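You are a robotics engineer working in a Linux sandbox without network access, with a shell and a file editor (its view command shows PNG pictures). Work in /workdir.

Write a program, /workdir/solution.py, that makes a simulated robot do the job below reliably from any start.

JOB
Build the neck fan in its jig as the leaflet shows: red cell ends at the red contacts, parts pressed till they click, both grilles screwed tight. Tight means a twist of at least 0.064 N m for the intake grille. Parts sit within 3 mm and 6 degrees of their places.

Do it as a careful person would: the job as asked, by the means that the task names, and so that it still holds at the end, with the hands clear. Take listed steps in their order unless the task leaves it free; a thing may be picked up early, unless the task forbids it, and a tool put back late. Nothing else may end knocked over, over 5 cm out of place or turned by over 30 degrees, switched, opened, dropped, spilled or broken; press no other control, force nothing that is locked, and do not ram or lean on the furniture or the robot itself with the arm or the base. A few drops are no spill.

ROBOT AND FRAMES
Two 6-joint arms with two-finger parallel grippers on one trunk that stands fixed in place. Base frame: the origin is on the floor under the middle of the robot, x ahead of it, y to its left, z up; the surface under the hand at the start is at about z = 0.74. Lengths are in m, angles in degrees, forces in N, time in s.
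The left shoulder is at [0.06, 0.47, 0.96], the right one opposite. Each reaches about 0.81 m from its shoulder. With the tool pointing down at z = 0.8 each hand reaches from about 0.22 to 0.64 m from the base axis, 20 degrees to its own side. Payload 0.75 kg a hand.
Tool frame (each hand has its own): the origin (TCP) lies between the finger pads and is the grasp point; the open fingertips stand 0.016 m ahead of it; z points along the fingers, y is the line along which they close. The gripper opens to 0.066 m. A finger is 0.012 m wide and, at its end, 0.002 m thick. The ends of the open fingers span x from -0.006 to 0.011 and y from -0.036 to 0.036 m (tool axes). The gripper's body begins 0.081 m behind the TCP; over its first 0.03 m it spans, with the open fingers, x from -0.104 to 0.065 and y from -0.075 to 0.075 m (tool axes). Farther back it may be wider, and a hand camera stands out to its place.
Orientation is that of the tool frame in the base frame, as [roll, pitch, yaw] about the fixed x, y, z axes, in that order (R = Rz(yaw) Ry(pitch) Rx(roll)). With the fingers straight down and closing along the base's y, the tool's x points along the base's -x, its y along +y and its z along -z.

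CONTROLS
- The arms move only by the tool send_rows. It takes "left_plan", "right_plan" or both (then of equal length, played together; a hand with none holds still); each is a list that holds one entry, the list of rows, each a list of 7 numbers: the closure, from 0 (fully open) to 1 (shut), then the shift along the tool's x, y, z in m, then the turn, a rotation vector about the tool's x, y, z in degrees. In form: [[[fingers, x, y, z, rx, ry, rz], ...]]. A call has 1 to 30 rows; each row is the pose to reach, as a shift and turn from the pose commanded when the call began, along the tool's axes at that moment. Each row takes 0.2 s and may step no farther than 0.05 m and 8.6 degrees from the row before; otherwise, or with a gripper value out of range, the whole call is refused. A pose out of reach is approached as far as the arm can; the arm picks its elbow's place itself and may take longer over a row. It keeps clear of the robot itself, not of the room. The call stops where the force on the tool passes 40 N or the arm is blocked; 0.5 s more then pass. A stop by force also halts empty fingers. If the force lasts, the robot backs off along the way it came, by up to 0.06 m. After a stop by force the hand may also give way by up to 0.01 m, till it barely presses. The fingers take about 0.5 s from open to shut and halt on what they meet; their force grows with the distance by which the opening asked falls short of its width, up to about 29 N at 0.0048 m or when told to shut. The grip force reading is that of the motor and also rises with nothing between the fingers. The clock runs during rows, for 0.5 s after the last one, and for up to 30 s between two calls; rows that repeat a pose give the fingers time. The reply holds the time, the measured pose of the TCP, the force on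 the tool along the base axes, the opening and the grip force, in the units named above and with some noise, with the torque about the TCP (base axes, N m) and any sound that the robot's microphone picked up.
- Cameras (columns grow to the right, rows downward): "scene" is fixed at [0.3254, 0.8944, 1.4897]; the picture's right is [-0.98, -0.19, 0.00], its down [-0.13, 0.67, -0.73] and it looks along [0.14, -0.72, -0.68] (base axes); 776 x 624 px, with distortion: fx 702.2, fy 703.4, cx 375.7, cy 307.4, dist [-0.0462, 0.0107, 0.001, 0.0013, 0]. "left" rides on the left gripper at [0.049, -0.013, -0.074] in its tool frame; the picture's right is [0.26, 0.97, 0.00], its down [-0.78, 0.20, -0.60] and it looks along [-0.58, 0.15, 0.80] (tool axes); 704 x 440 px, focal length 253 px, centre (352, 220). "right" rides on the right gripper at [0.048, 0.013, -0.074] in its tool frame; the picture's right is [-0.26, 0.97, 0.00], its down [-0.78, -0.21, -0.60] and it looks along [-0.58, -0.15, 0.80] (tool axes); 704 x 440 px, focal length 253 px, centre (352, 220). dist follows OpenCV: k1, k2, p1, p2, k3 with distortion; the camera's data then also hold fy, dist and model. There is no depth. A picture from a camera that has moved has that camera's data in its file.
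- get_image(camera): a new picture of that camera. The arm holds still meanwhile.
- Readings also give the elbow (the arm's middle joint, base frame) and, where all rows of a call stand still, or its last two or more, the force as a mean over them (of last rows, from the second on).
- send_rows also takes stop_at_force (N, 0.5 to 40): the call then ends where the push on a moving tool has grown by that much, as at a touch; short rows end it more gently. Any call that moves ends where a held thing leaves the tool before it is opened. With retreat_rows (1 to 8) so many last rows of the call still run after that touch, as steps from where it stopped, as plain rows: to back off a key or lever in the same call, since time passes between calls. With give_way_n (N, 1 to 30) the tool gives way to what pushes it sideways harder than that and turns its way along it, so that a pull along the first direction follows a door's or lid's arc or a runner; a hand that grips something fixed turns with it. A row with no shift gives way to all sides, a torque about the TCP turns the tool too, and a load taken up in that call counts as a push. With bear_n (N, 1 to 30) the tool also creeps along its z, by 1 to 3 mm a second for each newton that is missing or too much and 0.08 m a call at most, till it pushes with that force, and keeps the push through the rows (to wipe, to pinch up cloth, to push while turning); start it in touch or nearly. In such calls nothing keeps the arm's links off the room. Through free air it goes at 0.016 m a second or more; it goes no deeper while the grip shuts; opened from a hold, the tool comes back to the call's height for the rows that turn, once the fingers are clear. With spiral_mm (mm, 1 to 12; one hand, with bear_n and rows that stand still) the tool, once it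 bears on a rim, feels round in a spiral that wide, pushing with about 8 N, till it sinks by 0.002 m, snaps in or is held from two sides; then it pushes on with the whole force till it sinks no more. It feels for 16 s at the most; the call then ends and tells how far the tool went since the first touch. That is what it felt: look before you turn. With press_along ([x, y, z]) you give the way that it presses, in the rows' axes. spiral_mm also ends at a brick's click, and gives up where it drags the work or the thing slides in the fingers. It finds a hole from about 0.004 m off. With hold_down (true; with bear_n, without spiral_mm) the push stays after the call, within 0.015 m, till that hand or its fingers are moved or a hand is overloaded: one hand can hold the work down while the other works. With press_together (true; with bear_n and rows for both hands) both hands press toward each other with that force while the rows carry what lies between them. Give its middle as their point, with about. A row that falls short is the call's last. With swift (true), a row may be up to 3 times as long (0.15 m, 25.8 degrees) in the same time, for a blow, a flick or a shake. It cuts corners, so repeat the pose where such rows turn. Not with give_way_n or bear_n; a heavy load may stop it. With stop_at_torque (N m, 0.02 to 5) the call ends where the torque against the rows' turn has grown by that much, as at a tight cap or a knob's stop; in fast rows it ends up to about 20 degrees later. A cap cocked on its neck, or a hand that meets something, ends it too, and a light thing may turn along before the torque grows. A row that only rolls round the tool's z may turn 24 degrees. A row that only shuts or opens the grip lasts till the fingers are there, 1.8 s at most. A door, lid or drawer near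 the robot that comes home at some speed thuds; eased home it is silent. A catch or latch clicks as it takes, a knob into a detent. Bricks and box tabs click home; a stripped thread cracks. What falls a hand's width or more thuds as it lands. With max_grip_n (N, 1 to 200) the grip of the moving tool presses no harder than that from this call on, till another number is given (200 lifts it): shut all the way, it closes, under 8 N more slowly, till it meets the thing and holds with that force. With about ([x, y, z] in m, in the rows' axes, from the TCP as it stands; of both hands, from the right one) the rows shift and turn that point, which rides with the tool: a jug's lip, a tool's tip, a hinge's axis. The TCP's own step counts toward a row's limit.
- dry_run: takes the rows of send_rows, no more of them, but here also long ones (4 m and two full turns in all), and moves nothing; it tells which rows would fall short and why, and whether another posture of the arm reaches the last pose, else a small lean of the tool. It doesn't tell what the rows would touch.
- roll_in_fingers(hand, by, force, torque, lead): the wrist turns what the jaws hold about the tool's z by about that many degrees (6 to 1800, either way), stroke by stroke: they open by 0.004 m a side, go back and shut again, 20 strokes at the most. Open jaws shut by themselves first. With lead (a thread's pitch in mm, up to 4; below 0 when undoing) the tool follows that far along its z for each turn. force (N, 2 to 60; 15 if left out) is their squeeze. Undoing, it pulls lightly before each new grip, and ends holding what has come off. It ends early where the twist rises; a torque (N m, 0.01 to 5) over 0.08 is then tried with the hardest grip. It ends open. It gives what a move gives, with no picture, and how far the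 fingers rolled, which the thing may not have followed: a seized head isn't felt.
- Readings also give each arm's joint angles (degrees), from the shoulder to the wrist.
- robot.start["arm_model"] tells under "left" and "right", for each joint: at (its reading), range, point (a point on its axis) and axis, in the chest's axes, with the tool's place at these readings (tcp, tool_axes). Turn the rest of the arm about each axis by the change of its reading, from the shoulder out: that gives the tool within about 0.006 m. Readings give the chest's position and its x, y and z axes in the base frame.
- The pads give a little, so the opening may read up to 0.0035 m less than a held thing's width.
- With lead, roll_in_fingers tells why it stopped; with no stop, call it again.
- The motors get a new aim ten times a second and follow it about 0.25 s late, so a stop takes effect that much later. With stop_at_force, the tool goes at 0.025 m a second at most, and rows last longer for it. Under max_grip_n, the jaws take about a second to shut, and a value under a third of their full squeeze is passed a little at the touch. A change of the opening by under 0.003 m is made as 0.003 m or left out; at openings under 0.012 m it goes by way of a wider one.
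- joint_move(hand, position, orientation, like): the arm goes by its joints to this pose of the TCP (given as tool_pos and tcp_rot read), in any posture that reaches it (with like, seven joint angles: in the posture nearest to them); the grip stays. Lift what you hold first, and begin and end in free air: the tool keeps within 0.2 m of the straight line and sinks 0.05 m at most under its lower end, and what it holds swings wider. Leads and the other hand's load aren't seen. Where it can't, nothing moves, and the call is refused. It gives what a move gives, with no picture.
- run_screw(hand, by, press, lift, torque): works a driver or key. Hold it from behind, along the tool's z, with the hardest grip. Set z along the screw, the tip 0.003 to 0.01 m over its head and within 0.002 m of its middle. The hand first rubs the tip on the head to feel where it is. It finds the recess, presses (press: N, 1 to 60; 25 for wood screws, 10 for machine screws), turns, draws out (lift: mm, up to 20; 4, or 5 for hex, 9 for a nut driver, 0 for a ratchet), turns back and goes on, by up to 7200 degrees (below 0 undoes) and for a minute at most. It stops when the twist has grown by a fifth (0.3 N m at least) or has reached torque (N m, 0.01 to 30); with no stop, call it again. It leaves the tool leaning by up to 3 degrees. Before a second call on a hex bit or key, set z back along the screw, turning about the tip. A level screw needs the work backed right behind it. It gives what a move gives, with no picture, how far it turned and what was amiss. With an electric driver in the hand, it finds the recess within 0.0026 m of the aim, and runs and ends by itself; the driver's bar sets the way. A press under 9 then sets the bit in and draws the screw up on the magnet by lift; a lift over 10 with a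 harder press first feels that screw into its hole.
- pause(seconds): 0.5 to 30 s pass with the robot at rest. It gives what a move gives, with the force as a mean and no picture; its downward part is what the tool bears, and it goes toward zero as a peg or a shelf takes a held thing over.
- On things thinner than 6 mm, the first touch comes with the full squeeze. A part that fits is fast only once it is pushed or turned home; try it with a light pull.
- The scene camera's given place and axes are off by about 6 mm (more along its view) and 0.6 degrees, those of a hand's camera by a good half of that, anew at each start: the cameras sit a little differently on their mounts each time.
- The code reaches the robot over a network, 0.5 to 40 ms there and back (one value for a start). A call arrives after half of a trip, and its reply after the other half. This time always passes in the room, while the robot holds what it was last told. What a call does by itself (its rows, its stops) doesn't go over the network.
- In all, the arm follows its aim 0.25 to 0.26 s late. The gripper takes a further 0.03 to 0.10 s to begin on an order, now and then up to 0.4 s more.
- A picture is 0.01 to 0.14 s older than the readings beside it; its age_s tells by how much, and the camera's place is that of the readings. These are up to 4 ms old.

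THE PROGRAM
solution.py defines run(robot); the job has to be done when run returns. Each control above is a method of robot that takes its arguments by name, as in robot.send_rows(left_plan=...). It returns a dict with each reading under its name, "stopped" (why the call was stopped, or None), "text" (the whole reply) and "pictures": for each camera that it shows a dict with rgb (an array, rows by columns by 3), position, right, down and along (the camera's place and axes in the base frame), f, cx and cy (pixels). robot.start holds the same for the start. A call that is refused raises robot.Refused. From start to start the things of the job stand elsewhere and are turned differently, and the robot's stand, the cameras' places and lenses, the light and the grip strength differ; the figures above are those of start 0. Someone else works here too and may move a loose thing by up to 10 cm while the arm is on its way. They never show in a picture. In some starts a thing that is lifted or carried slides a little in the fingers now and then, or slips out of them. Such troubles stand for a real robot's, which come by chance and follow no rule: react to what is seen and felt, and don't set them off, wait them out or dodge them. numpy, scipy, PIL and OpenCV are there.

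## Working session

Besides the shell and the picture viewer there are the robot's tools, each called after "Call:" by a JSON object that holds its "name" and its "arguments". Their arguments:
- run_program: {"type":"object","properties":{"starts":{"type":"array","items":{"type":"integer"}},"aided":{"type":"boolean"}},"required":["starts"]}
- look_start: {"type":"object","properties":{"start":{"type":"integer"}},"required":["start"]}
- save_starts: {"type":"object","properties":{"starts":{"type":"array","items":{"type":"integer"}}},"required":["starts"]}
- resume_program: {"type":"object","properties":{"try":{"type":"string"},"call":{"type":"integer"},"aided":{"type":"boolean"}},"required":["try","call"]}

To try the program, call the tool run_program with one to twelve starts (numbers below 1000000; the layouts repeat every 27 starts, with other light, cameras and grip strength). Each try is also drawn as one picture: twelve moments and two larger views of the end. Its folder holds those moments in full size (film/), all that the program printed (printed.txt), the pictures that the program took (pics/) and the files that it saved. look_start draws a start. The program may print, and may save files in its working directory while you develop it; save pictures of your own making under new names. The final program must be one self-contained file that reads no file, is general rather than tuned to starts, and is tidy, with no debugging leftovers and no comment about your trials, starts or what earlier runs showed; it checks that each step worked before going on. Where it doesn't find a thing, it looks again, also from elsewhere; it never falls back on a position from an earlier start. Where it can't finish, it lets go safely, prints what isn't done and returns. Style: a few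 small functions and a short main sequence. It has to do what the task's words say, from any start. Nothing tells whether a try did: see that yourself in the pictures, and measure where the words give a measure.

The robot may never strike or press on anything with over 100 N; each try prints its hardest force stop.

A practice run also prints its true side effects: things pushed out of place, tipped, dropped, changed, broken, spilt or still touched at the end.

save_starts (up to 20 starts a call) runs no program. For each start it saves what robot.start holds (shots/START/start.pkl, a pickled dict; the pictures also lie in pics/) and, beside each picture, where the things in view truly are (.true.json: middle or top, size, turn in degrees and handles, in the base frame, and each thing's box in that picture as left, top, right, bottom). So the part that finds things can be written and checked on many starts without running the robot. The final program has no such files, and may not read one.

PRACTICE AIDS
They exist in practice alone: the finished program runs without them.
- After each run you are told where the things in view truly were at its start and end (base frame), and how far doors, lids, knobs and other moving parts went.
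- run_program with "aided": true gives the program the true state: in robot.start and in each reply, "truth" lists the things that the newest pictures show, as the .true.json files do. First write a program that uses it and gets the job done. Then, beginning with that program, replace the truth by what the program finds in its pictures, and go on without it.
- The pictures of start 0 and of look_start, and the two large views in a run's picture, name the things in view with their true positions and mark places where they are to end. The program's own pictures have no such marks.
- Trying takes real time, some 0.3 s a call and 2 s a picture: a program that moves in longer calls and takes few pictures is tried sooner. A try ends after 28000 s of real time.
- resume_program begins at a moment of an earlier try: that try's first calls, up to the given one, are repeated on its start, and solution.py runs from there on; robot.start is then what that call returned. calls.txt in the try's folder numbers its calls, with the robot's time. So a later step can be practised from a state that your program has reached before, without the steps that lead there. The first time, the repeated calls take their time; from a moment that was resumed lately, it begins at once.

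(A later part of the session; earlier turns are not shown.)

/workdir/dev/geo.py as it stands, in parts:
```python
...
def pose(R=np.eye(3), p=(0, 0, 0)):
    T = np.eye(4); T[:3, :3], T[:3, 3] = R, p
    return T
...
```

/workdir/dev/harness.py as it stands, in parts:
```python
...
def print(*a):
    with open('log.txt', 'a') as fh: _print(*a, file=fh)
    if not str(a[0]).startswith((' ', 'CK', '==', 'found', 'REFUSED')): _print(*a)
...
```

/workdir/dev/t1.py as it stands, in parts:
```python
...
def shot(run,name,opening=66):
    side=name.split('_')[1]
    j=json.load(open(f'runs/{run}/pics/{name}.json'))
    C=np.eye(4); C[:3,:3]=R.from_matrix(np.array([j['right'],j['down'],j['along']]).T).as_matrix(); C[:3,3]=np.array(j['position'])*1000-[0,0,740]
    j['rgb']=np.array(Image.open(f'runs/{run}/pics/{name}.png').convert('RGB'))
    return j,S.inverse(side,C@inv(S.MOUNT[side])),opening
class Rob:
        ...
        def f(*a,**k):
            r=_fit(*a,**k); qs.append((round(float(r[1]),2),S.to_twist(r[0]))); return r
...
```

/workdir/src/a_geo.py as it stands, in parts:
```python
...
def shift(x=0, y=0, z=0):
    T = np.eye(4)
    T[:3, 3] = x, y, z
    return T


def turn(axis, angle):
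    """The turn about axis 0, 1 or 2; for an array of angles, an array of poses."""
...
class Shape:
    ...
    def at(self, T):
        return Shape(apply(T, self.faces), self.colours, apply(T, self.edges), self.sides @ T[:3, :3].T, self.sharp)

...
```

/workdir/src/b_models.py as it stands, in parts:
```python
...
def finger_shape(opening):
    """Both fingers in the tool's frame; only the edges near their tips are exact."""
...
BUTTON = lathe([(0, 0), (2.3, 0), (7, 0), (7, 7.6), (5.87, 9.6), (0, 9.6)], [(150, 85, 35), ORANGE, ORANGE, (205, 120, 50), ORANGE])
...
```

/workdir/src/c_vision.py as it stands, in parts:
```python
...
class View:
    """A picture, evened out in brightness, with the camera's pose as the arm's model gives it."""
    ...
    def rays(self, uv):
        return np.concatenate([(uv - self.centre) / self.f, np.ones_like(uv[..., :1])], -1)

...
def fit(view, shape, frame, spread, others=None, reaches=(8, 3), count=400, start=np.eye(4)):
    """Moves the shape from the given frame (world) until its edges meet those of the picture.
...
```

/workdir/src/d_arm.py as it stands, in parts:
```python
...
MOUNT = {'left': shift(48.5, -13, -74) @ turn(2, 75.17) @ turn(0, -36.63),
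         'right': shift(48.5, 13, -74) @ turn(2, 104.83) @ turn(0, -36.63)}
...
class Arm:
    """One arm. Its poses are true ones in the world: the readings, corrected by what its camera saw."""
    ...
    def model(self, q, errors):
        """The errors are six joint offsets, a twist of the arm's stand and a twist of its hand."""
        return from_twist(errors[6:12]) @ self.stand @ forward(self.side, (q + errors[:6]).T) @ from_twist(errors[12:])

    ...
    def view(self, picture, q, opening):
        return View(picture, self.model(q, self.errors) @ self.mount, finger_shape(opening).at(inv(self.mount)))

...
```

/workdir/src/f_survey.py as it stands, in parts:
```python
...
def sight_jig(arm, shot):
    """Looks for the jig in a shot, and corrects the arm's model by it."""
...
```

```bash
cd /workdir; ls runs/064_start242/pics | grep png | sort -n | head -18 | tr '\n' ' '; cat > /tmp/t2.py <<'EOF'
import sys; sys.path.insert(0,'/workdir/dev')
from t1 import *
import os
run='064_start242'
N=sorted([f[:-4] for f in os.listdir(f'runs/{run}/pics') if f.endswith('png')],key=lambda f:int(f.split('_')[0]))
def mount(arm_side,name):
    j,q,o=shot(run,name); up=S.turn(0,180); v=S.View(j,up@S.MOUNT[arm_side],None)
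    tool,quality,_=S.fit(v,S.finger_shape(66),up,[3,3,3,.2,.2,.2],reaches=(30,10,4,3)); return inv(tool)@v.pose
A={}
for side in('left','right'):
    n=[x for x in N if side in x][1:7]
    arm=A[side]=S.Arm(Rob,side,collections.Counter()); arm.mount=mount(side,n[0])
    if side=='right': arm.stand=A['left'].stand
    for x in n[1:]: S.sight_jig(arm,shot(run,x))
    print(side,len(arm.sightings))
for n in ('1597_right','1604_right','1634_right','1641_right','1675_left','1684_left','1723_right','1731_right'):
    arm=A[n.split('_')[1]]; sh=shot(run,n,34); v=arm.view(*sh)
    r,g,b=np.moveaxis(v.rgb,-1,0); m=(r>1.3*g)&(r>100)&(r>1.8*b); vv,uu=np.nonzero(m)
    ray=v.pose[:3,:3]@v.rays(np.array([uu.mean(),vv.mean()])); p=v.pose[:3,3]+ray*(6-v.pose[2,3])/ray[2]
    shape=S.BUTTON if n<'17' else S.BUTTON.at(S.shift(z=9.6)@S.turn(0,180))
    F,q,c=S.fit(v,shape,S.shift(*p[:2]),[8,8,10,.5,.5,.1],None,(6,4,3))
    print(n,'tip',(arm.model(sh[1],arm.errors)@S.TIP)[:3,3],'on plane',p,'free',F[:3,3],round(q,2),np.sqrt(c[2,2]).round(1))
EOF
python /tmp/t2.py; grep -B22 -A3 "get_image" runs/064_start242/calls.txt | tail -420 | head -130 | awk '{printf "%s:%s%s ", $1, $2, ($4=="send_rows"?"":$4)}'
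```

```text
000_left.png 000_right.png 000_scene.png 003_left.png 005_left.png 008_left.png 011_left.png 014_left.png 017_left.png 018_right.png 023_right.png 026_right.png 029_right.png 032_right.png 035_right.png 039_right.png 041_right.png 043_right.png left 5
right 5
1597_right tip [-125.3 -225.4   64. ] on plane [-119.2 -229.4    6. ] free [-118.6 -227.8   10.2] 0.87 1.3
1604_right tip [-121.7 -226.7   23. ] on plane [-119.1 -229.1    6. ] free [-118.5 -228.5    3.9] 0.81 0.8
1634_right tip [-130.4 -229.3   69.2] on plane [-122.  -229.9    6. ] free [-121.5 -227.5   10.3] 0.87 1.5
1641_right tip [-124.6 -228.    23. ] on plane [-121.8 -229.8    6. ] free [-121.3 -228.7    4.8] 0.8 0.7
1675_left tip [-128.7 -231.    60.3] on plane [-123.6 -236.9    6. ] free [-123.2 -235.5    7.9] 0.85 1.3
1684_left tip [-124.5 -237.5   22.1] on plane [-123.5 -236.6    6. ] free [-123.2 -235.8    4.2] 0.8 0.7
1723_right tip [-124.5 -394.    62.5] on plane [-121.6 -393.6    6. ] free [-121.7 -393.6   -0.7] 0.91 1.5
1731_right tip [-121.3 -395.1   17.4] on plane [-121.7 -393.7    6. ] free [-121.8 -393.7   -0.3] 0.89 0.7
1437:2006.0 1438:2007.7 1439:2008.9 1440:2010.0 1441:2011.2 1442:2012.5 1443:2013.6 1444:2014.8 1445:2014.8get_image 1446:2016.0 1447:2017.2 1448:2018.1 1449:2019.0 1450:2020.0 1451:2020.9 1452:2021.9 1453:2023.2 1454:2025.0 1455:2030.2 1456:2030.2get_image 1457:2032.1 1458:2033.6joint_move 1459:2035.0joint_move 1460:2036.7joint_move 1461:2036.8get_image 1462:2039.3 1463:2041.5 1464:2043.0 1465:2044.0 1466:2044.9 1467:2045.9 1468:2046.8 1469:2046.8get_image 1470:2048.0 1471:2049.4 1472:2050.3 1473:2051.2 1474:2052.2 1475:2053.1 1476:2054.1 1477:2055.4 1478:2057.2 1479:2062.3 1480:2063.7joint_move 1481:2065.0 1482:2065.1get_image 1483:2070.7joint_move 1484:2070.7get_image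 1485:2072.3joint_move 1486:2073.7joint_move 1487:2075.1joint_move 1488:2075.1get_image 1489:2083.1 1490:2084.4joint_move 1491:2085.7joint_move 1492:2086.9joint_move 1493:2087.0get_image 1494:2089.6 1495:2091.5 1496:2093.0 1497:2094.0 1498:2094.9 1499:2095.9 1500:2095.9get_image 1501:2096.9 1502:2097.8 1503:2098.8 1504:2099.7 1505:2100.7 1506:2102.0 1507:2103.2 1508:2104.3 1509:2105.2 1510:2106.2 1511:2107.1 1512:2108.1 1513:2109.0 1514:2110.3 1515:2112.1 1516:2117.2 1517:2118.6joint_move 1518:2120.1 1519:2120.1get_image 1520:2125.2joint_move 1521:2125.2get_image 1522:2126.9joint_move 1523:2128.3joint_move 1524:2129.7joint_move 1525:2129.7get_image 1526:2137.3 1527:2138.5joint_move 1528:2139.7joint_move 1529:2139.7get_image 1530:2142.5 1531:2145.2 1532:2146.8 1533:2147.7 1534:2148.7 1535:2149.6 1536:2149.6get_image 1537:2150.6 1538:2151.6 1539:2152.5 1540:2153.5 1541:2154.4 1542:2155.7 1543:2156.9 1544:2158.2 1545:2159.2 1546:2160.1 1547:2161.0 1548:2162.0 1549:2162.9 1550:2164.5 1551:2166.0 1552:2171.9 1553:2173.3joint_move 1554:2174.6joint_move 1555:2176.2 1556:2176.2get_image 1557:2180.9joint_move 1558:2180.9get_image 1559:2182.5joint_move 1560:2183.9joint_move 1561:2185.3joint_move 1562:2185.3get_image 1563:2193.4 1564:2194.7joint_move 1565:2196.0joint_move 1566:2196.1get_image 
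```

```bash
cd /workdir; wc -l src/*.py; cat src/g_work.py
```

```text
  151 src/a_geo.py
  181 src/b_models.py
  305 src/c_vision.py
  202 src/d_arm.py
  179 src/e_bench.py
  186 src/f_survey.py
  381 src/g_work.py
 1585 total


# ---------------------------------------------------------------- picking up and setting down

def lower(arm, T, height=0, tolerance=1.0):
    """Comes down to this height above a pose, or till it touches, and returns the height reached.

    It never corrects upward, as the shoulder has wide play when it reverses.
    """
    for above in (28, 16, 10) if height > 0 else ():
        if arm.miss(T)[2] > height + above + 4 and arm.pressure < TOUCH:
            arm.step(shift(z=height + above) @ T)
    trace = []  #dev
    for _ in range(30):
        *aside, above = arm.miss(shift(z=height) @ T)
        trace.append(f'{norm(aside):.1f}/{above:.1f}/{arm.pressure:.0f}')  #dev
        if arm.pressure > TOUCH or (above < 0.8 and norm(aside) < tolerance):
            break
        arm.creep(T, np.clip(0.7 * above, 0, 3) if norm(aside) < tolerance + 0.35 * above else 0)
        if "robot's body" in arm.reply['text']:
            raise Trouble('the hand would meet the trunk')
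    log('   lower', height, *trace, 'drag', arm.force[2] - arm.pressure)
    return arm.miss(T)[2]


def rise(arm, height=HOVER):
    start = arm.tool
    for above in (6, 14, height):
        arm.step(shift(z=above) @ start)


def sight_part(bench, arm, part, doubt):
    """Measures a loose part again from close by."""
    view, ground = arm.view(*arm.photograph()), shift(*part.pose[:2, 3])
    shape, others = part.shape.at(inv(ground)), JIG + bench.assembly(without=part)
    spread = [doubt, doubt, min(part.kind.radius / 20, 1.5), 0.5, 0.5, 6 if part.kind.period or lean(part.pose) > 20 else 0.1]
    frame, quality, _ = fit(view, shape, ground, spread, others, (3 * doubt, 4, 3))
    log('  sight', quality, likeness(view, shape.at(frame), others), to_twist(inv(ground) @ frame))
    snap(view, [shape.at(frame)], frame[:3, 3], text=f'sight {quality:.2f}')
    if quality * likeness(view, shape.at(frame), others) < 0.25:
        part.decoys.append(part.pose @ part.kind.middle)
        part.lose()
        raise Trouble('it is not where it was')
    part.pose = frame @ inv(ground) @ part.pose


def pick(bench, part, leg):
    arm, grip, relief = leg.arm, inv(part.pose) @ leg.source @ leg.grip, Relief(bench.scene(without=part))
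    openings = [min(leg.width + PLAY * k, 66) for k in (2, 1)]
    opening = min(openings, key=lambda opening: np.round(strain(arm, part.pose @ grip[None], opening, relief)))
    arm.open_to(opening)
    bench.travel(arm, arm.joints(shift(z=HOVER) @ part.pose @ grip))
    sight_part(bench, arm, part, 5)
    lower(arm, part.pose @ grip, 7 + part.shape.faces[..., 2].max() - (part.pose @ grip @ TIP)[2, 3], 3)
    sight_part(bench, arm, part, 2)
    tool = part.pose @ grip
    part.lose()
    if lower(arm, tool, 0.5) > 3.5:
        raise Trouble('the fingers met something on the way down')
    arm.open_to(0)
    log('  closed', arm.opening, leg.width, arm.reply[arm.side + '_finger_force'], arm.miss(tool))
    if not max(leg.width - 4.5, 0.5) < arm.opening < 1.15 * leg.width + 2:
        raise Trouble('the fingers did not get it')
    arm.take(part, tool @ inv(leg.grip))
    rise(arm)


def sight_load(arm, view, others):
    """Measures how the part sits in the fingers, where it may have slid or swivelled."""
    pinch, shape = arm.tool @ TIP, arm.load.kind.shape.at(inv(arm.pinched @ TIP))
    last = inv(TIP) @ inv(arm.grip) @ arm.pinched @ TIP
    frame, quality, _ = fit(view, shape, pinch, [1, 0.5, 0.7, 1, 2, 2], others, (8, 4, 3), start=last)
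    slid, better, _ = max((fit(view, shape, pinch @ slide, [2, 0.6, 1.5, 2, 8, 4], others, (8, 4, 3)) for slide in SLIDES),
                          key=lambda result: result[1])
    log('  load', quality, to_twist(inv(pinch) @ frame), 'wide', better, to_twist(inv(pinch) @ slid), arm.opening)
    arm.grip = arm.pinched @ TIP @ inv(slid if better > quality + 0.08 else frame) @ arm.tool
    if better > quality + 0.08:
        arm.pinched = arm.grip


def let_go(arm, room=66):
    """Opens the fingers a little, and steers them straight up till they are clear."""
    opening, arm.load = min(arm.opening + SLACK + 1, room), None
    arm.ease()
    start = arm.tool
    arm.open_to(opening)
    trace = [np.round(arm.miss(start), 1)]  #dev
    for _ in range(10):
        if arm.miss(start)[2] < 8:
            arm.creep(start, -4)
            trace.append(np.round(arm.miss(start), 1))  #dev
    log('  out', (start @ TIP)[2, 3], arm.opening, *trace)
    rise(arm)


def set_down(bench, arm, target):
    part = arm.load
    bench.travel(arm, arm.joints(shift(z=HOVER) @ target @ arm.grip))
    sight_load(arm, arm.view(*arm.photograph()), JIG)
    lower(arm, target @ arm.grip, 6, 3)
    if lower(arm, target @ arm.grip, -8, 3) > 7:
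        raise Trouble('the spot for it is taken')
    pose = arm.tool @ inv(arm.grip)
    log('  down', to_twist(pose), arm.force)
    part.pose = pose if pose[2, 2] < 0.45 else level(pose) @ part.kind.rests[-1]
    let_go(arm)


def free_hand(bench, arm):
    """Gets a hand clear of the work. What it holds goes to a free spot, to be looked over if it may be upside down."""
    if arm.load:
        arm.ease()
        rise(arm)
        part, kind, relief = arm.load, arm.load.kind, Relief(bench.scene())
        spots = np.concatenate(bench.spots(kind, 360, relief)[:, None] @ [kind.rests[-1], kind.on_table(arm.tool @ inv(arm.grip))])
        costs = strain(arm, spots @ arm.grip, arm.opening + SLACK, relief) + 3 * (1 - spots[:, 2, 2])
        if not np.isfinite(costs).any():
            raise Trouble('there is no spot to put it down')
        arm.failures.append(spots[costs.argmin()] @ arm.grip)
        set_down(bench, arm, spots[costs.argmin()])
        if kind.holes:
            part.lose()
    elif (arm.tool @ TIP)[2, 3] < HOVER - 12:
        let_go(arm)


# ---------------------------------------------------------------- putting together

def sight_shell(bench, arm, view, guess=None):
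    """The shell's pose as this arm sees it from here."""
    others = JIG + arm.load.kind.shape.at(arm.tool @ inv(arm.grip)) if arm.load else JIG
    guess, spread = (np.eye(4), SHELL_DOUBT) if guess is None else (guess, [1.2, 1.2, 1.2, 0.4, 0.4, 0.4])
    frame, quality, covariance = fit(view, bench.assembly(), guess, spread, others, (10, 4, 3), 900)
    log('  shell', quality, to_twist(frame), np.sqrt(np.diag(covariance))[:3])
    return frame


def align(bench, arm, shell=None):
    """Measures both the held part and the shell in one picture; returns the shell's pose."""
    view = arm.view(*arm.photograph())
    sight_load(arm, view, JIG + bench.assembly())
    shell = sight_shell(bench, arm, view, shell)
    snap(view, [arm.load.kind.shape.at(arm.tool @ inv(arm.grip)), bench.assembly().at(shell)], (arm.tool @ TIP)[:3, 3], 110, 2, 'align')
    return shell


def feel_in(bench, arm, pose, force):
    """Feels round for the fit for as long as that gains depth; returns the height that is left."""
    for _ in range(3):
        height = arm.miss(pose)[2]
        if height < 1.5 or bench.clicked:
            break
        arm.spiral(force)
        log('  spiral', arm.miss(pose), arm.force)
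        if arm.miss(pose)[2] > height - 4:
            break
    return arm.miss(pose)[2]


def set_in(bench, arm, target):
    """Guides the held part down into its place; returns the shell's pose."""
    fitting = FITTINGS[arm.load.name]
    bench.travel(arm, arm.joints(shift(z=HOVER) @ target @ arm.grip))
    for force in (9, 11, 13):
        shell = align(bench, arm)
        for gate in fitting.gates:
            lower(arm, shell @ target @ arm.grip, gate + 7, 3)
            shell = align(bench, arm, shell)
            lower(arm, shell @ target @ arm.grip, gate + 1.5, 0.7)
        lower(arm, shell @ target @ arm.grip, -5, 3)
        log('  touch', arm.miss(shell @ target @ arm.grip), arm.force)
        if feel_in(bench, arm, shell @ target @ arm.grip, force) < fitting.give or bench.clicked:
            return shell
        arm.ease()
        rise(arm)
    raise Trouble('it does not go in')


def press(bench, arm):
    """Presses harder and harder, till there is a click or the fingers slide."""
    start = arm.tool
    trace = []  #dev
    for _ in range(18):
        if not bench.clicked and arm.pressure < PUSH and arm.miss(start)[2] > -7:
            arm.push((0, 0, -3))
            trace.append(f'{norm(arm.miss(start)[:2]):.1f}/{arm.miss(start)[2]:.1f}/{norm(arm.force[:2]):.0f}/{arm.pressure:.0f}')  #dev
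    log('  press', *trace, bench.clicked)
    return bench.clicked


def press_on(bench, part, x, y, z, opening):
    """Presses with the fingertips on a point of a part that lies in its place, if a hand can get there."""
    poses = part.goal @ np.array([hold(x, y, z + 1, yaw, tilt) for yaw in range(0, 360, 15) for tilt in TILTS])
    costs = np.array([strain(arm, poses, opening, Relief(bench.scene(without=part))) for arm in bench.arms])
    if costs.min() == np.inf:
        return
    side, best = np.unravel_index(costs.argmin(), costs.shape)
    arm, pose = bench.arms[side], poses[best]
    bench.travel(arm, arm.joints(shift(z=HOVER) @ pose))
    shell = sight_shell(bench, arm, arm.view(*arm.photograph()))
    arm.open_to(opening)
    lower(arm, shell @ pose, 8)
    if lower(arm, shell @ pose, -6, 2) < 7:
        log('  on', part.name, x, y, z, arm.side, lean(pose), arm.miss(shell @ pose))
        press(bench, arm)
    arm.ease()
    rise(arm)


def press_home(bench, part):
    """Presses a part till it clicks. If something was heard to pop out, the parts around it are pressed as well."""
    around = [other for other in bench.parts if other.fitted and bench.sounds['pop']]
    for each in [part, *sorted(around, key=lambda other: apart(other.goal, part.goal))]:
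        for top in FITTINGS[each.name].tops:
            if not bench.clicked:
                press_on(bench, each, *top)
    return bench.clicked


def lies_in_place(bench, arm, part):
    view = arm.view(*arm.photograph())
    shell = sight_shell(bench, arm, view)
    frame, quality, _ = fit(view, part.kind.shape, shell @ part.goal, [3, 3, 2, 2, 2, 3], bench.assembly().at(shell), (12, 4, 3))
    log('  lies', quality, to_twist(inv(shell @ part.goal) @ frame))
    snap(view, [part.kind.shape.at(frame), bench.assembly().at(shell)], frame[:3, 3], 110, 2, 'lies')
    return quality > 0.4 and np.all(np.abs(to_twist(inv(shell @ part.goal) @ frame)) < [3, 3, 5.5, 6, 6, 6])


def release(bench, part, arm):
    """Lets go of a part in its place. If the shell has come up on the fingers, it is set back and they open less."""
    start = arm.tool
    let_go(arm, FITTINGS[part.name].room)
    quality = fit(arm.view(*arm.photograph()), bench.assembly(), np.eye(4), SHELL_DOUBT, JIG, (10, 4, 3), 900)[1]
    log('  release', quality)
    if quality < 0.4:
        lower(arm, start)
        let_go(arm, arm.opening - 3.5)


def snap_in(bench, part, arm, pose):
    """Presses the held part till it clicks, with the fingertips if it slides in the grip."""
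    if not press(bench, arm) and arm.miss(pose)[2] > -2:
        arm.ease()
        arm.spiral(9)
        log('  spiral', arm.miss(pose), arm.force)
        press(bench, arm)
    if not bench.clicked:
        arm.ease()
        if not lies_in_place(bench, arm, part):
            raise Trouble('it missed its place')
    part.pose = part.goal
    release(bench, part, arm)
    if not press_home(bench, part):
        raise Trouble('it does not click')


def free_turn(arm, poses, relief):
    """How far each of these tool poses, 10 degrees apart clockwise, can be turned on."""
    cost = strain(arm, poses, 66, relief)
    free = np.tile(cost < max(6, cost.min() + 4), 2)
    return np.array([10 * (np.cumprod(free[k:k + 18]).sum() - 1) for k in range(36)])


def best_stroke(bench, part, relief):
    """The arm, the tool's pose and the angle for the handiest stroke round the grille."""
    strokes = []
    for arm, (grip, _) in itertools.product(bench.arms, part.kind.holds):
        poses = part.goal @ CLOCKWISE @ grip
        angles = free_turn(arm, poses, relief)
        merit = angles - 2 * lean(poses) - 3 * np.minimum(strain(arm, poses, 66, relief), 12)
        strokes.append((merit.max(), arm, poses[merit.argmax()], angles[merit.argmax()]))
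    return max(strokes, key=lambda stroke: stroke[0])[1:]


def stroke(arm, axis, angle):
    """Turns the grille while bearing on it; returns how far, and whether it came to a stop and then bore a firm twist."""
    start = arm.tool
    arm.wind(axis, max(angle, 5), stop_at_torque=0.1, **arm.bearing(3))
    turned, stopped = abs(to_twist(arm.tool @ inv(start))[5]), bool(arm.reply['stopped'])
    log('  stroke', angle, 'did', -turned, arm.q, (arm.tool @ TIP)[:3, 3], arm.opening, arm.force, arm.moment, (arm.reply['stopped'] or '')[:50])
    for _ in range(10):
        if stopped and arm.moment[2] < FIRM:
            arm.wind(axis, 2)
            log('     twist', arm.moment, to_twist(arm.tool @ inv(start))[5], (arm.tool @ TIP)[:3, 3], arm.opening)
    return turned, stopped and arm.moment[2] >= FIRM


def screw(bench, part, arm, shell):
    """Turns the held grille down its thread, stroke by stroke. A stop before the thread's end has to be met twice."""
    relief, axis = Relief(bench.scene(without=part)), part.goal[:3, 3]
    angle = free_turn(arm, shift(*axis) @ CLOCKWISE @ shift(*-axis) @ arm.tool, relief)[0]
    turner, start, span = best_stroke(bench, part, relief)
    arm.load, part.pose, left = None, shift(z=1.5) @ part.goal, THREAD
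    arm.ease()
    for _ in range(1800 // max(span, 40)):
        turned, firm = stroke(arm, apply(shell, axis), angle) if 40 < arm.opening < 52 else (0, False)
        if not firm:
            arm.ease()
        arm.open_to(66)
        rise(arm, 25)
        if firm and turned > left:
            return
        arm, angle, left = turner, span, 0 if firm else left - turned
        arm.open_to(66)
        bench.travel(arm, arm.joints(shift(z=35) @ start))
        shell = sight_shell(bench, arm, arm.view(*arm.photograph()))
        lower(arm, shell @ start, 1.5)
        arm.open_to(0)
        log('  regrip', (arm.tool @ TIP)[:3, 3], arm.opening)
    raise Trouble('it does not get tight')


def mount(bench, part, leg):
    shell = set_in(bench, leg.arm, leg.target)
    if part.name == 'grille':
        screw(bench, part, leg.arm, shell)
    else:
        snap_in(bench, part, leg.arm, shell @ leg.target @ leg.arm.grip)
    part.pose, part.fitted = part.goal, True


# ---------------------------------------------------------------- the job

def advance(bench, part):
    """Takes a part one leg farther: to a handier spot, or into its place. A pose that fails is shunned afterward."""
    for arm in bench.arms:
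        free_hand(bench, arm)
    for each in bench.parts:
        if each.pose is None and (each is part or each.trail):
            relocate(bench, each)
    part, leg = bench.route(part)
    log('==', part.name, leg.arm.side, 'FINAL' if leg.final else 'to', leg.target[:2, 3], 'from', part.pose[:3, 3], 'lean', lean(leg.source @ leg.grip), lean(leg.target @ leg.grip), 'width', leg.width, 't', leg.arm.reply['t'], 'cost', bench.cost, 'tilts', np.degrees(np.arccos([min(part.pose[2, 2], 1), min(leg.target[2, 2], 1)])))
    try:
        pick(bench, part, leg)
        mount(bench, part, leg) if leg.final else set_down(bench, leg.arm, leg.target)
    except Trouble:
        leg.arm.failures.append(min((T @ leg.grip for T in (leg.source, leg.target)), key=lambda T: apart(T, leg.arm.tool)))
        if not (leg.final and bench.clicked):
            raise
        part.pose, part.fitted, leg.arm.load = part.goal, True, None


def install(bench, part):
    for arm in bench.arms:
        arm.failures = []
    for _ in range(LEGS):
        checkpoint(bench, f'{bench.parts.index(part):02d}')
        try:
            advance(bench, part)
        except Trouble as trouble:
            print(f'{part.name}: {trouble}')
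        if part.fitted:
            return
        if part.searches > 3:
            break
    raise Failure(f'the {part.name} could not be fitted')


def withdraw(bench):
    """Lets go of whatever the hands hold, and takes them out of the way."""
    for arm in bench.arms:
        for _ in range(3):
            try:
                free_hand(bench, arm)
                bench.travel_alone(arm, PARKED)
                break
            except Trouble as trouble:
                print(f'{arm.side} hand: {trouble}')


def run(robot):
    bench = Bench(robot)
    try:
        get_bearings(bench)
        for part in bench.parts:
            install(bench, part)
    except Exception as failure:
        print(f'Stopped: {failure}.')
    withdraw(bench)
    undone = [part.name for part in bench.parts if not part.fitted]
    print('Not done: ' + ', '.join(undone) if undone else 'The neck fan is built.')
```

```bash
cd /workdir; cat src/f_survey.py
```

```text
# ---------------------------------------------------------------- looking around

def sight_jig(arm, shot):
    """Looks for the jig in a shot, and corrects the arm's model by it."""
    view, jig = arm.view(*shot), JIG + SHELL
    guesses = [np.eye(4)] + [pose for _, pose in search(view, jig, 360, covered(view, None), (80, 0), 260)[:2]]
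    frame, quality, covariance = max((fit(view, jig, guess, [20, 20, 10, 4, 4, 4], reaches=(20, 10, 4, 3), count=800)
                                      for guess in guesses), key=lambda result: result[1])
    if quality > 0.72:
        if not arm.sightings:
            arm.stand = inv(level(frame)) @ arm.stand
        arm.learn(shot[1], inv(frame) @ view.pose, covariance)


def calibrate(bench, arm):
    """Finds the jig and takes it in from several sides; returns the shots."""
    shots, s = [], SIGN[arm.side]
    for x, y in ((40, 0), (40, 150), (40, -150), (-60, 0), (120, 0)):
        if not arm.sightings:
            shots.append(bench.look_at(arm, (x, y, 0), 350, [20 * s]))
            if shots[-1]:
                sight_jig(arm, shots[-1])
    for x, yaw, distance in ((70, 0, 330), (70, 70, 270), (70, -50, 270), (60, 30, 220), (100, 100, 330), (40, -20, 250)):
        if 0 < len(arm.sightings) < 5:
            shots.append(bench.look_at(arm, (x, -20 * s, 0), distance, [yaw * s]))
            if shots[-1]:
                sight_jig(arm, shots[-1])
    if len(arm.sightings) < 2:
        raise Failure('the jig was not found')
    return [arm.view(*shot) for shot in shots if shot]


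def find_furniture(bench, views):
    """The jig, the robot's trunk and the leaflet."""
    top, foot = mosaic(views), patch(oblong(60, 420, 30), 0, WHITE) + patch(oblong(110, 470, 5), -0.02, TABLE)
    guesses = [pose for _, pose in search(top, foot, 96, top.rgb.max(2) == 0, (330, 0), 150)[:2]]
    fits = [fit(view, LEAFLET, guess, [15, 15, 0.5, 0.1, 0.1, 4], reaches=(15, 6, 3)) for view in views for guess in guesses]
    sure = [(np.trace(covariance) / quality ** 8, k) for k, (_, quality, covariance) in enumerate(fits) if quality > 0.7]
    leaflet = [fits[min(sure)[1]][0]] if sure else guesses
    trunk = prism(oblong(300, 1300, 28), 0, 90, DARK).at(level(from_twist(bench.arms[0].errors[6:12]) @ bench.arms[0].stand))
    return sum([JIG, trunk] + [LEAFLET.at(pose) for pose in leaflet])


def find_bare(bench, views):
    """Where the table is green, or is covered only by a part that will leave nothing behind."""
    red, green, blue = np.moveaxis(mosaic(views).rgb[::-1], -1, 0)
    bare = cv2.morphologyEx(np.uint8((green > red + 10) & (green > blue - 5)), cv2.MORPH_CLOSE, np.ones((5, 5))) > 0
    parts = sum([JIG] + [p.shape for p in bench.parts if p.pose is not None and p.name != 'cell'])
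    bare = cv2.morphologyEx(np.uint8(bare | (Relief(parts).wide[::4, ::4] > 0)), cv2.MORPH_OPEN, np.ones((5, 5)))
    regions = cv2.connectedComponents(bare)[1]
    return regions == regions[cells(np.zeros(2), 4)]


def overlaps(name, pose, other_name, other_pose):
    """Whether two finds are too close to be two things."""
    a, b = (apply(T, KINDS[n].shape.faces.mean(1)[::3])[:, :2] for n, T in ((name, pose), (other_name, other_pose)))
    return any(cv2.pointPolygonTest(cv2.convexHull(np.float32(p)), q.mean(0).tolist(), True) > -3 for p, q in ((a, b), (b, a)))


def finds_in(bench, view, names, centre=None, radius=280):
    """Whatever the view shows of these kinds of part, within the arms' reach."""
    if centre is None:
        ray = view.pose[:3, :3] @ [0, -0.3, 1]
        centre = (view.pose[:3, 3] - ray * view.pose[2, 3] / ray[2])[:2]
    hidden = covered(view, bench.furniture)
    return [find for name in names for find in detect(view, name, hidden, centre, radius)
            if find[0] > 0.05 and abs(find[2][1, 3] - bench.arms[0].stand[1, 3]) < 640]


def distinct(finds, name):
    """The finds of this name that are the best of all at their places, the best first."""
    kept = []
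    for find in sorted(finds, key=lambda find: -find[0] - KINDS[find[1]].radius / 1000):
        if not any(overlaps(*find[1:], *other[1:]) for other in kept):
            kept.append(find)
    return [find for find in kept if find[1] == name]


def shoot(bench, place, distance, unlike=()):
    """A list with one view of a place from about this distance, by the nearer arm if it can; empty if neither can."""
    arms = sorted(bench.arms, key=lambda arm: apart(shift(*place), arm.stand @ shift(60, -470 * SIGN[arm.side])))
    for more, arm in itertools.product((0, 70, 140), arms):
        shot = bench.look_at(arm, (*place, 0), distance + more, range(-120, 121, 20), unlike)
        if shot:
            view = arm.view(*shot)
            frame, quality, _ = fit(view, JIG + bench.assembly(), np.eye(4), [2.5, 2.5, 2, 0.5, 0.5, 0.6], None, (10, 4, 3), 900)
            view.pose = inv(frame) @ view.pose if quality > 0.6 else view.pose
            return [view]
    return []


def survey(bench, views):
    """Adds views of the whole table to the given ones, and gives a pose to each part that they show."""
    for arm in bench.arms[::-1]:
        for x, y in ((-140, 110), (0, 220), (170, 230), (200, 420), (40, 420), (-120, 380)):
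            shot = bench.look_at(arm, (x, -y * SIGN[arm.side], 0))
            views += [arm.view(*shot)] if shot else []
    finds = [find for view in views for find in finds_in(bench, view, KINDS)]
    for name in KINDS:
        parts = [part for part in bench.parts if part.name == name]
        for score, _, pose in distinct(finds, name)[:len(parts) + 5]:
            if score < SURE and sum(find[0] > SURE for find in distinct(finds, name)) < len(parts):
                finds += [find for view in shoot(bench, pose[:2, 3], 190) for find in finds_in(bench, view, [name], pose[:2, 3], 120)]
        poses = [pose for score, _, pose in distinct(finds, name) if score > 0.2][:len(parts)]
        for part, pose in zip(parts, sorted(poses, key=lambda pose: -pose[1, 3])):
            part.pose = pose
            log('found', name, to_twist(pose)[[0, 1, 2, 5]], [round(f[0], 2) for f in finds if f[2] is pose])


def make_out(bench, part, views, field):
    """The score and the middle's pose of whatever in these views is most like the part, however it lies."""
    kind, scene = part.kind, bench.scene()
    clues, shape, finds = [Clues(view, scene + TOP, field) for view in views], kind.shape.at(inv(kind.middle)), []
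    twins = [other.pose @ kind.middle for other in bench.parts if other.kind is kind and other.pose is not None]
    for pose in [*guess_poses(clues, kind), *(find[2] @ kind.middle for find in finds_in(bench, views[0], [part.name]))]:
        qualities = []
        for view in views * 2:
            pose, quality, _ = fit(view, shape, pose, [1.5, 1.5, 1.5, 4, 4, 4], scene, (6, 3), 200)
            qualities.append(quality)
        doubts = (pose[2, 2] < -0.7) + sum(apart(pose, other) < 15 for other in part.decoys + twins * 5)
        finds.append((np.mean(qualities) ** 2 * support(clues, kind, pose[None])[0] * 0.6 ** doubts, pose))
    return max(finds, key=lambda find: find[0])


def examine(bench, part, spot, field):
    """Looks closely at a spot from two sides; returns the score and the pose of the part if it is there."""
    distance = max(180, 3 * part.kind.radius)
    views = shoot(bench, spot, distance)
    views += shoot(bench, spot, distance, views)
    if not views:
        return 0, None
    checkviews(bench, part, views)  #dev
    score, pose = make_out(bench, part, views, field & (norm(SQUARES - spot, axis=2) < part.kind.radius + 50))
    pose = pose @ turn(0, 180 * flipped(views, part.kind, pose)) @ inv(part.kind.middle)
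    flat = level(pose) @ part.kind.rests[-1]
    log('  closer', score, to_twist(pose))
    snap(views[0], [part.kind.shape.at(pose)], (pose @ part.kind.middle)[:3, 3], text=f'closer {score:.2f}')
    return score, flat if pose[2, 2] > 0.97 and abs(pose[2, 3] - flat[2, 3]) < 4 else pose


def hunt(bench, part):
    """Yields (score, pose) for each thing that is like a lost part: first where it last was, then all over the table."""
    trail = np.linspace(part.trail[0], part.trail[-1], int(norm(part.trail[0] - part.trail[-1]) / 150 + 1.5)) if part.trail else []
    grid = np.array([(x, y) for y in (0, -220, 220, -420, 420) for x in (-70, 140)]) + 25 * part.searches * (-1) ** part.searches
    field = cv2.erode(cv2.morphologyEx(np.uint8(bench.bare), cv2.MORPH_CLOSE, np.ones((21, 21))), np.ones((3, 3))) > 0
    for place in [*trail, *sorted(grid, key=lambda place: norm(place - trail[0]) if part.trail else 0)]:
        views = shoot(bench, place, 270)
        checkviews(bench, part, views)  #dev
        for _ in range(2 * len(views)):
            score, pose = make_out(bench, part, views, field)
            log('  hunt', place, score, to_twist(pose))
            if score < FAINT:
                break
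            yield examine(bench, part, pose[:2, 3], field)
            field &= norm(SQUARES - pose[:2, 3], axis=2) > 25


def relocate(bench, part):
    """Gives a lost part the pose of the first clear find, or else that of the best faint one."""
    best, pose = FAINT, None
    for score, found in hunt(bench, part):
        if score > best:
            best, pose = score, found
        if best > CLEAR:
            break
    part.pose, part.searches = pose, part.searches + (best <= CLEAR)
    if pose is None:
        raise Trouble('it was not found')


def get_bearings(bench):
    for arm in bench.arms:
        arm.swing(PARKED)
    views = []
    for arm in bench.arms:
        for swing in (0, 25, 50):
            if arm.find_mount():
                break
            arm.swing(PARKED + [swing, 10, -10, 0, 0, 0])
        arm.stand = bench.arms[0].stand
        views += calibrate(bench, arm)
    bench.furniture = find_furniture(bench, views)
    survey(bench, views)
    bench.bare = find_bare(bench, views)
```

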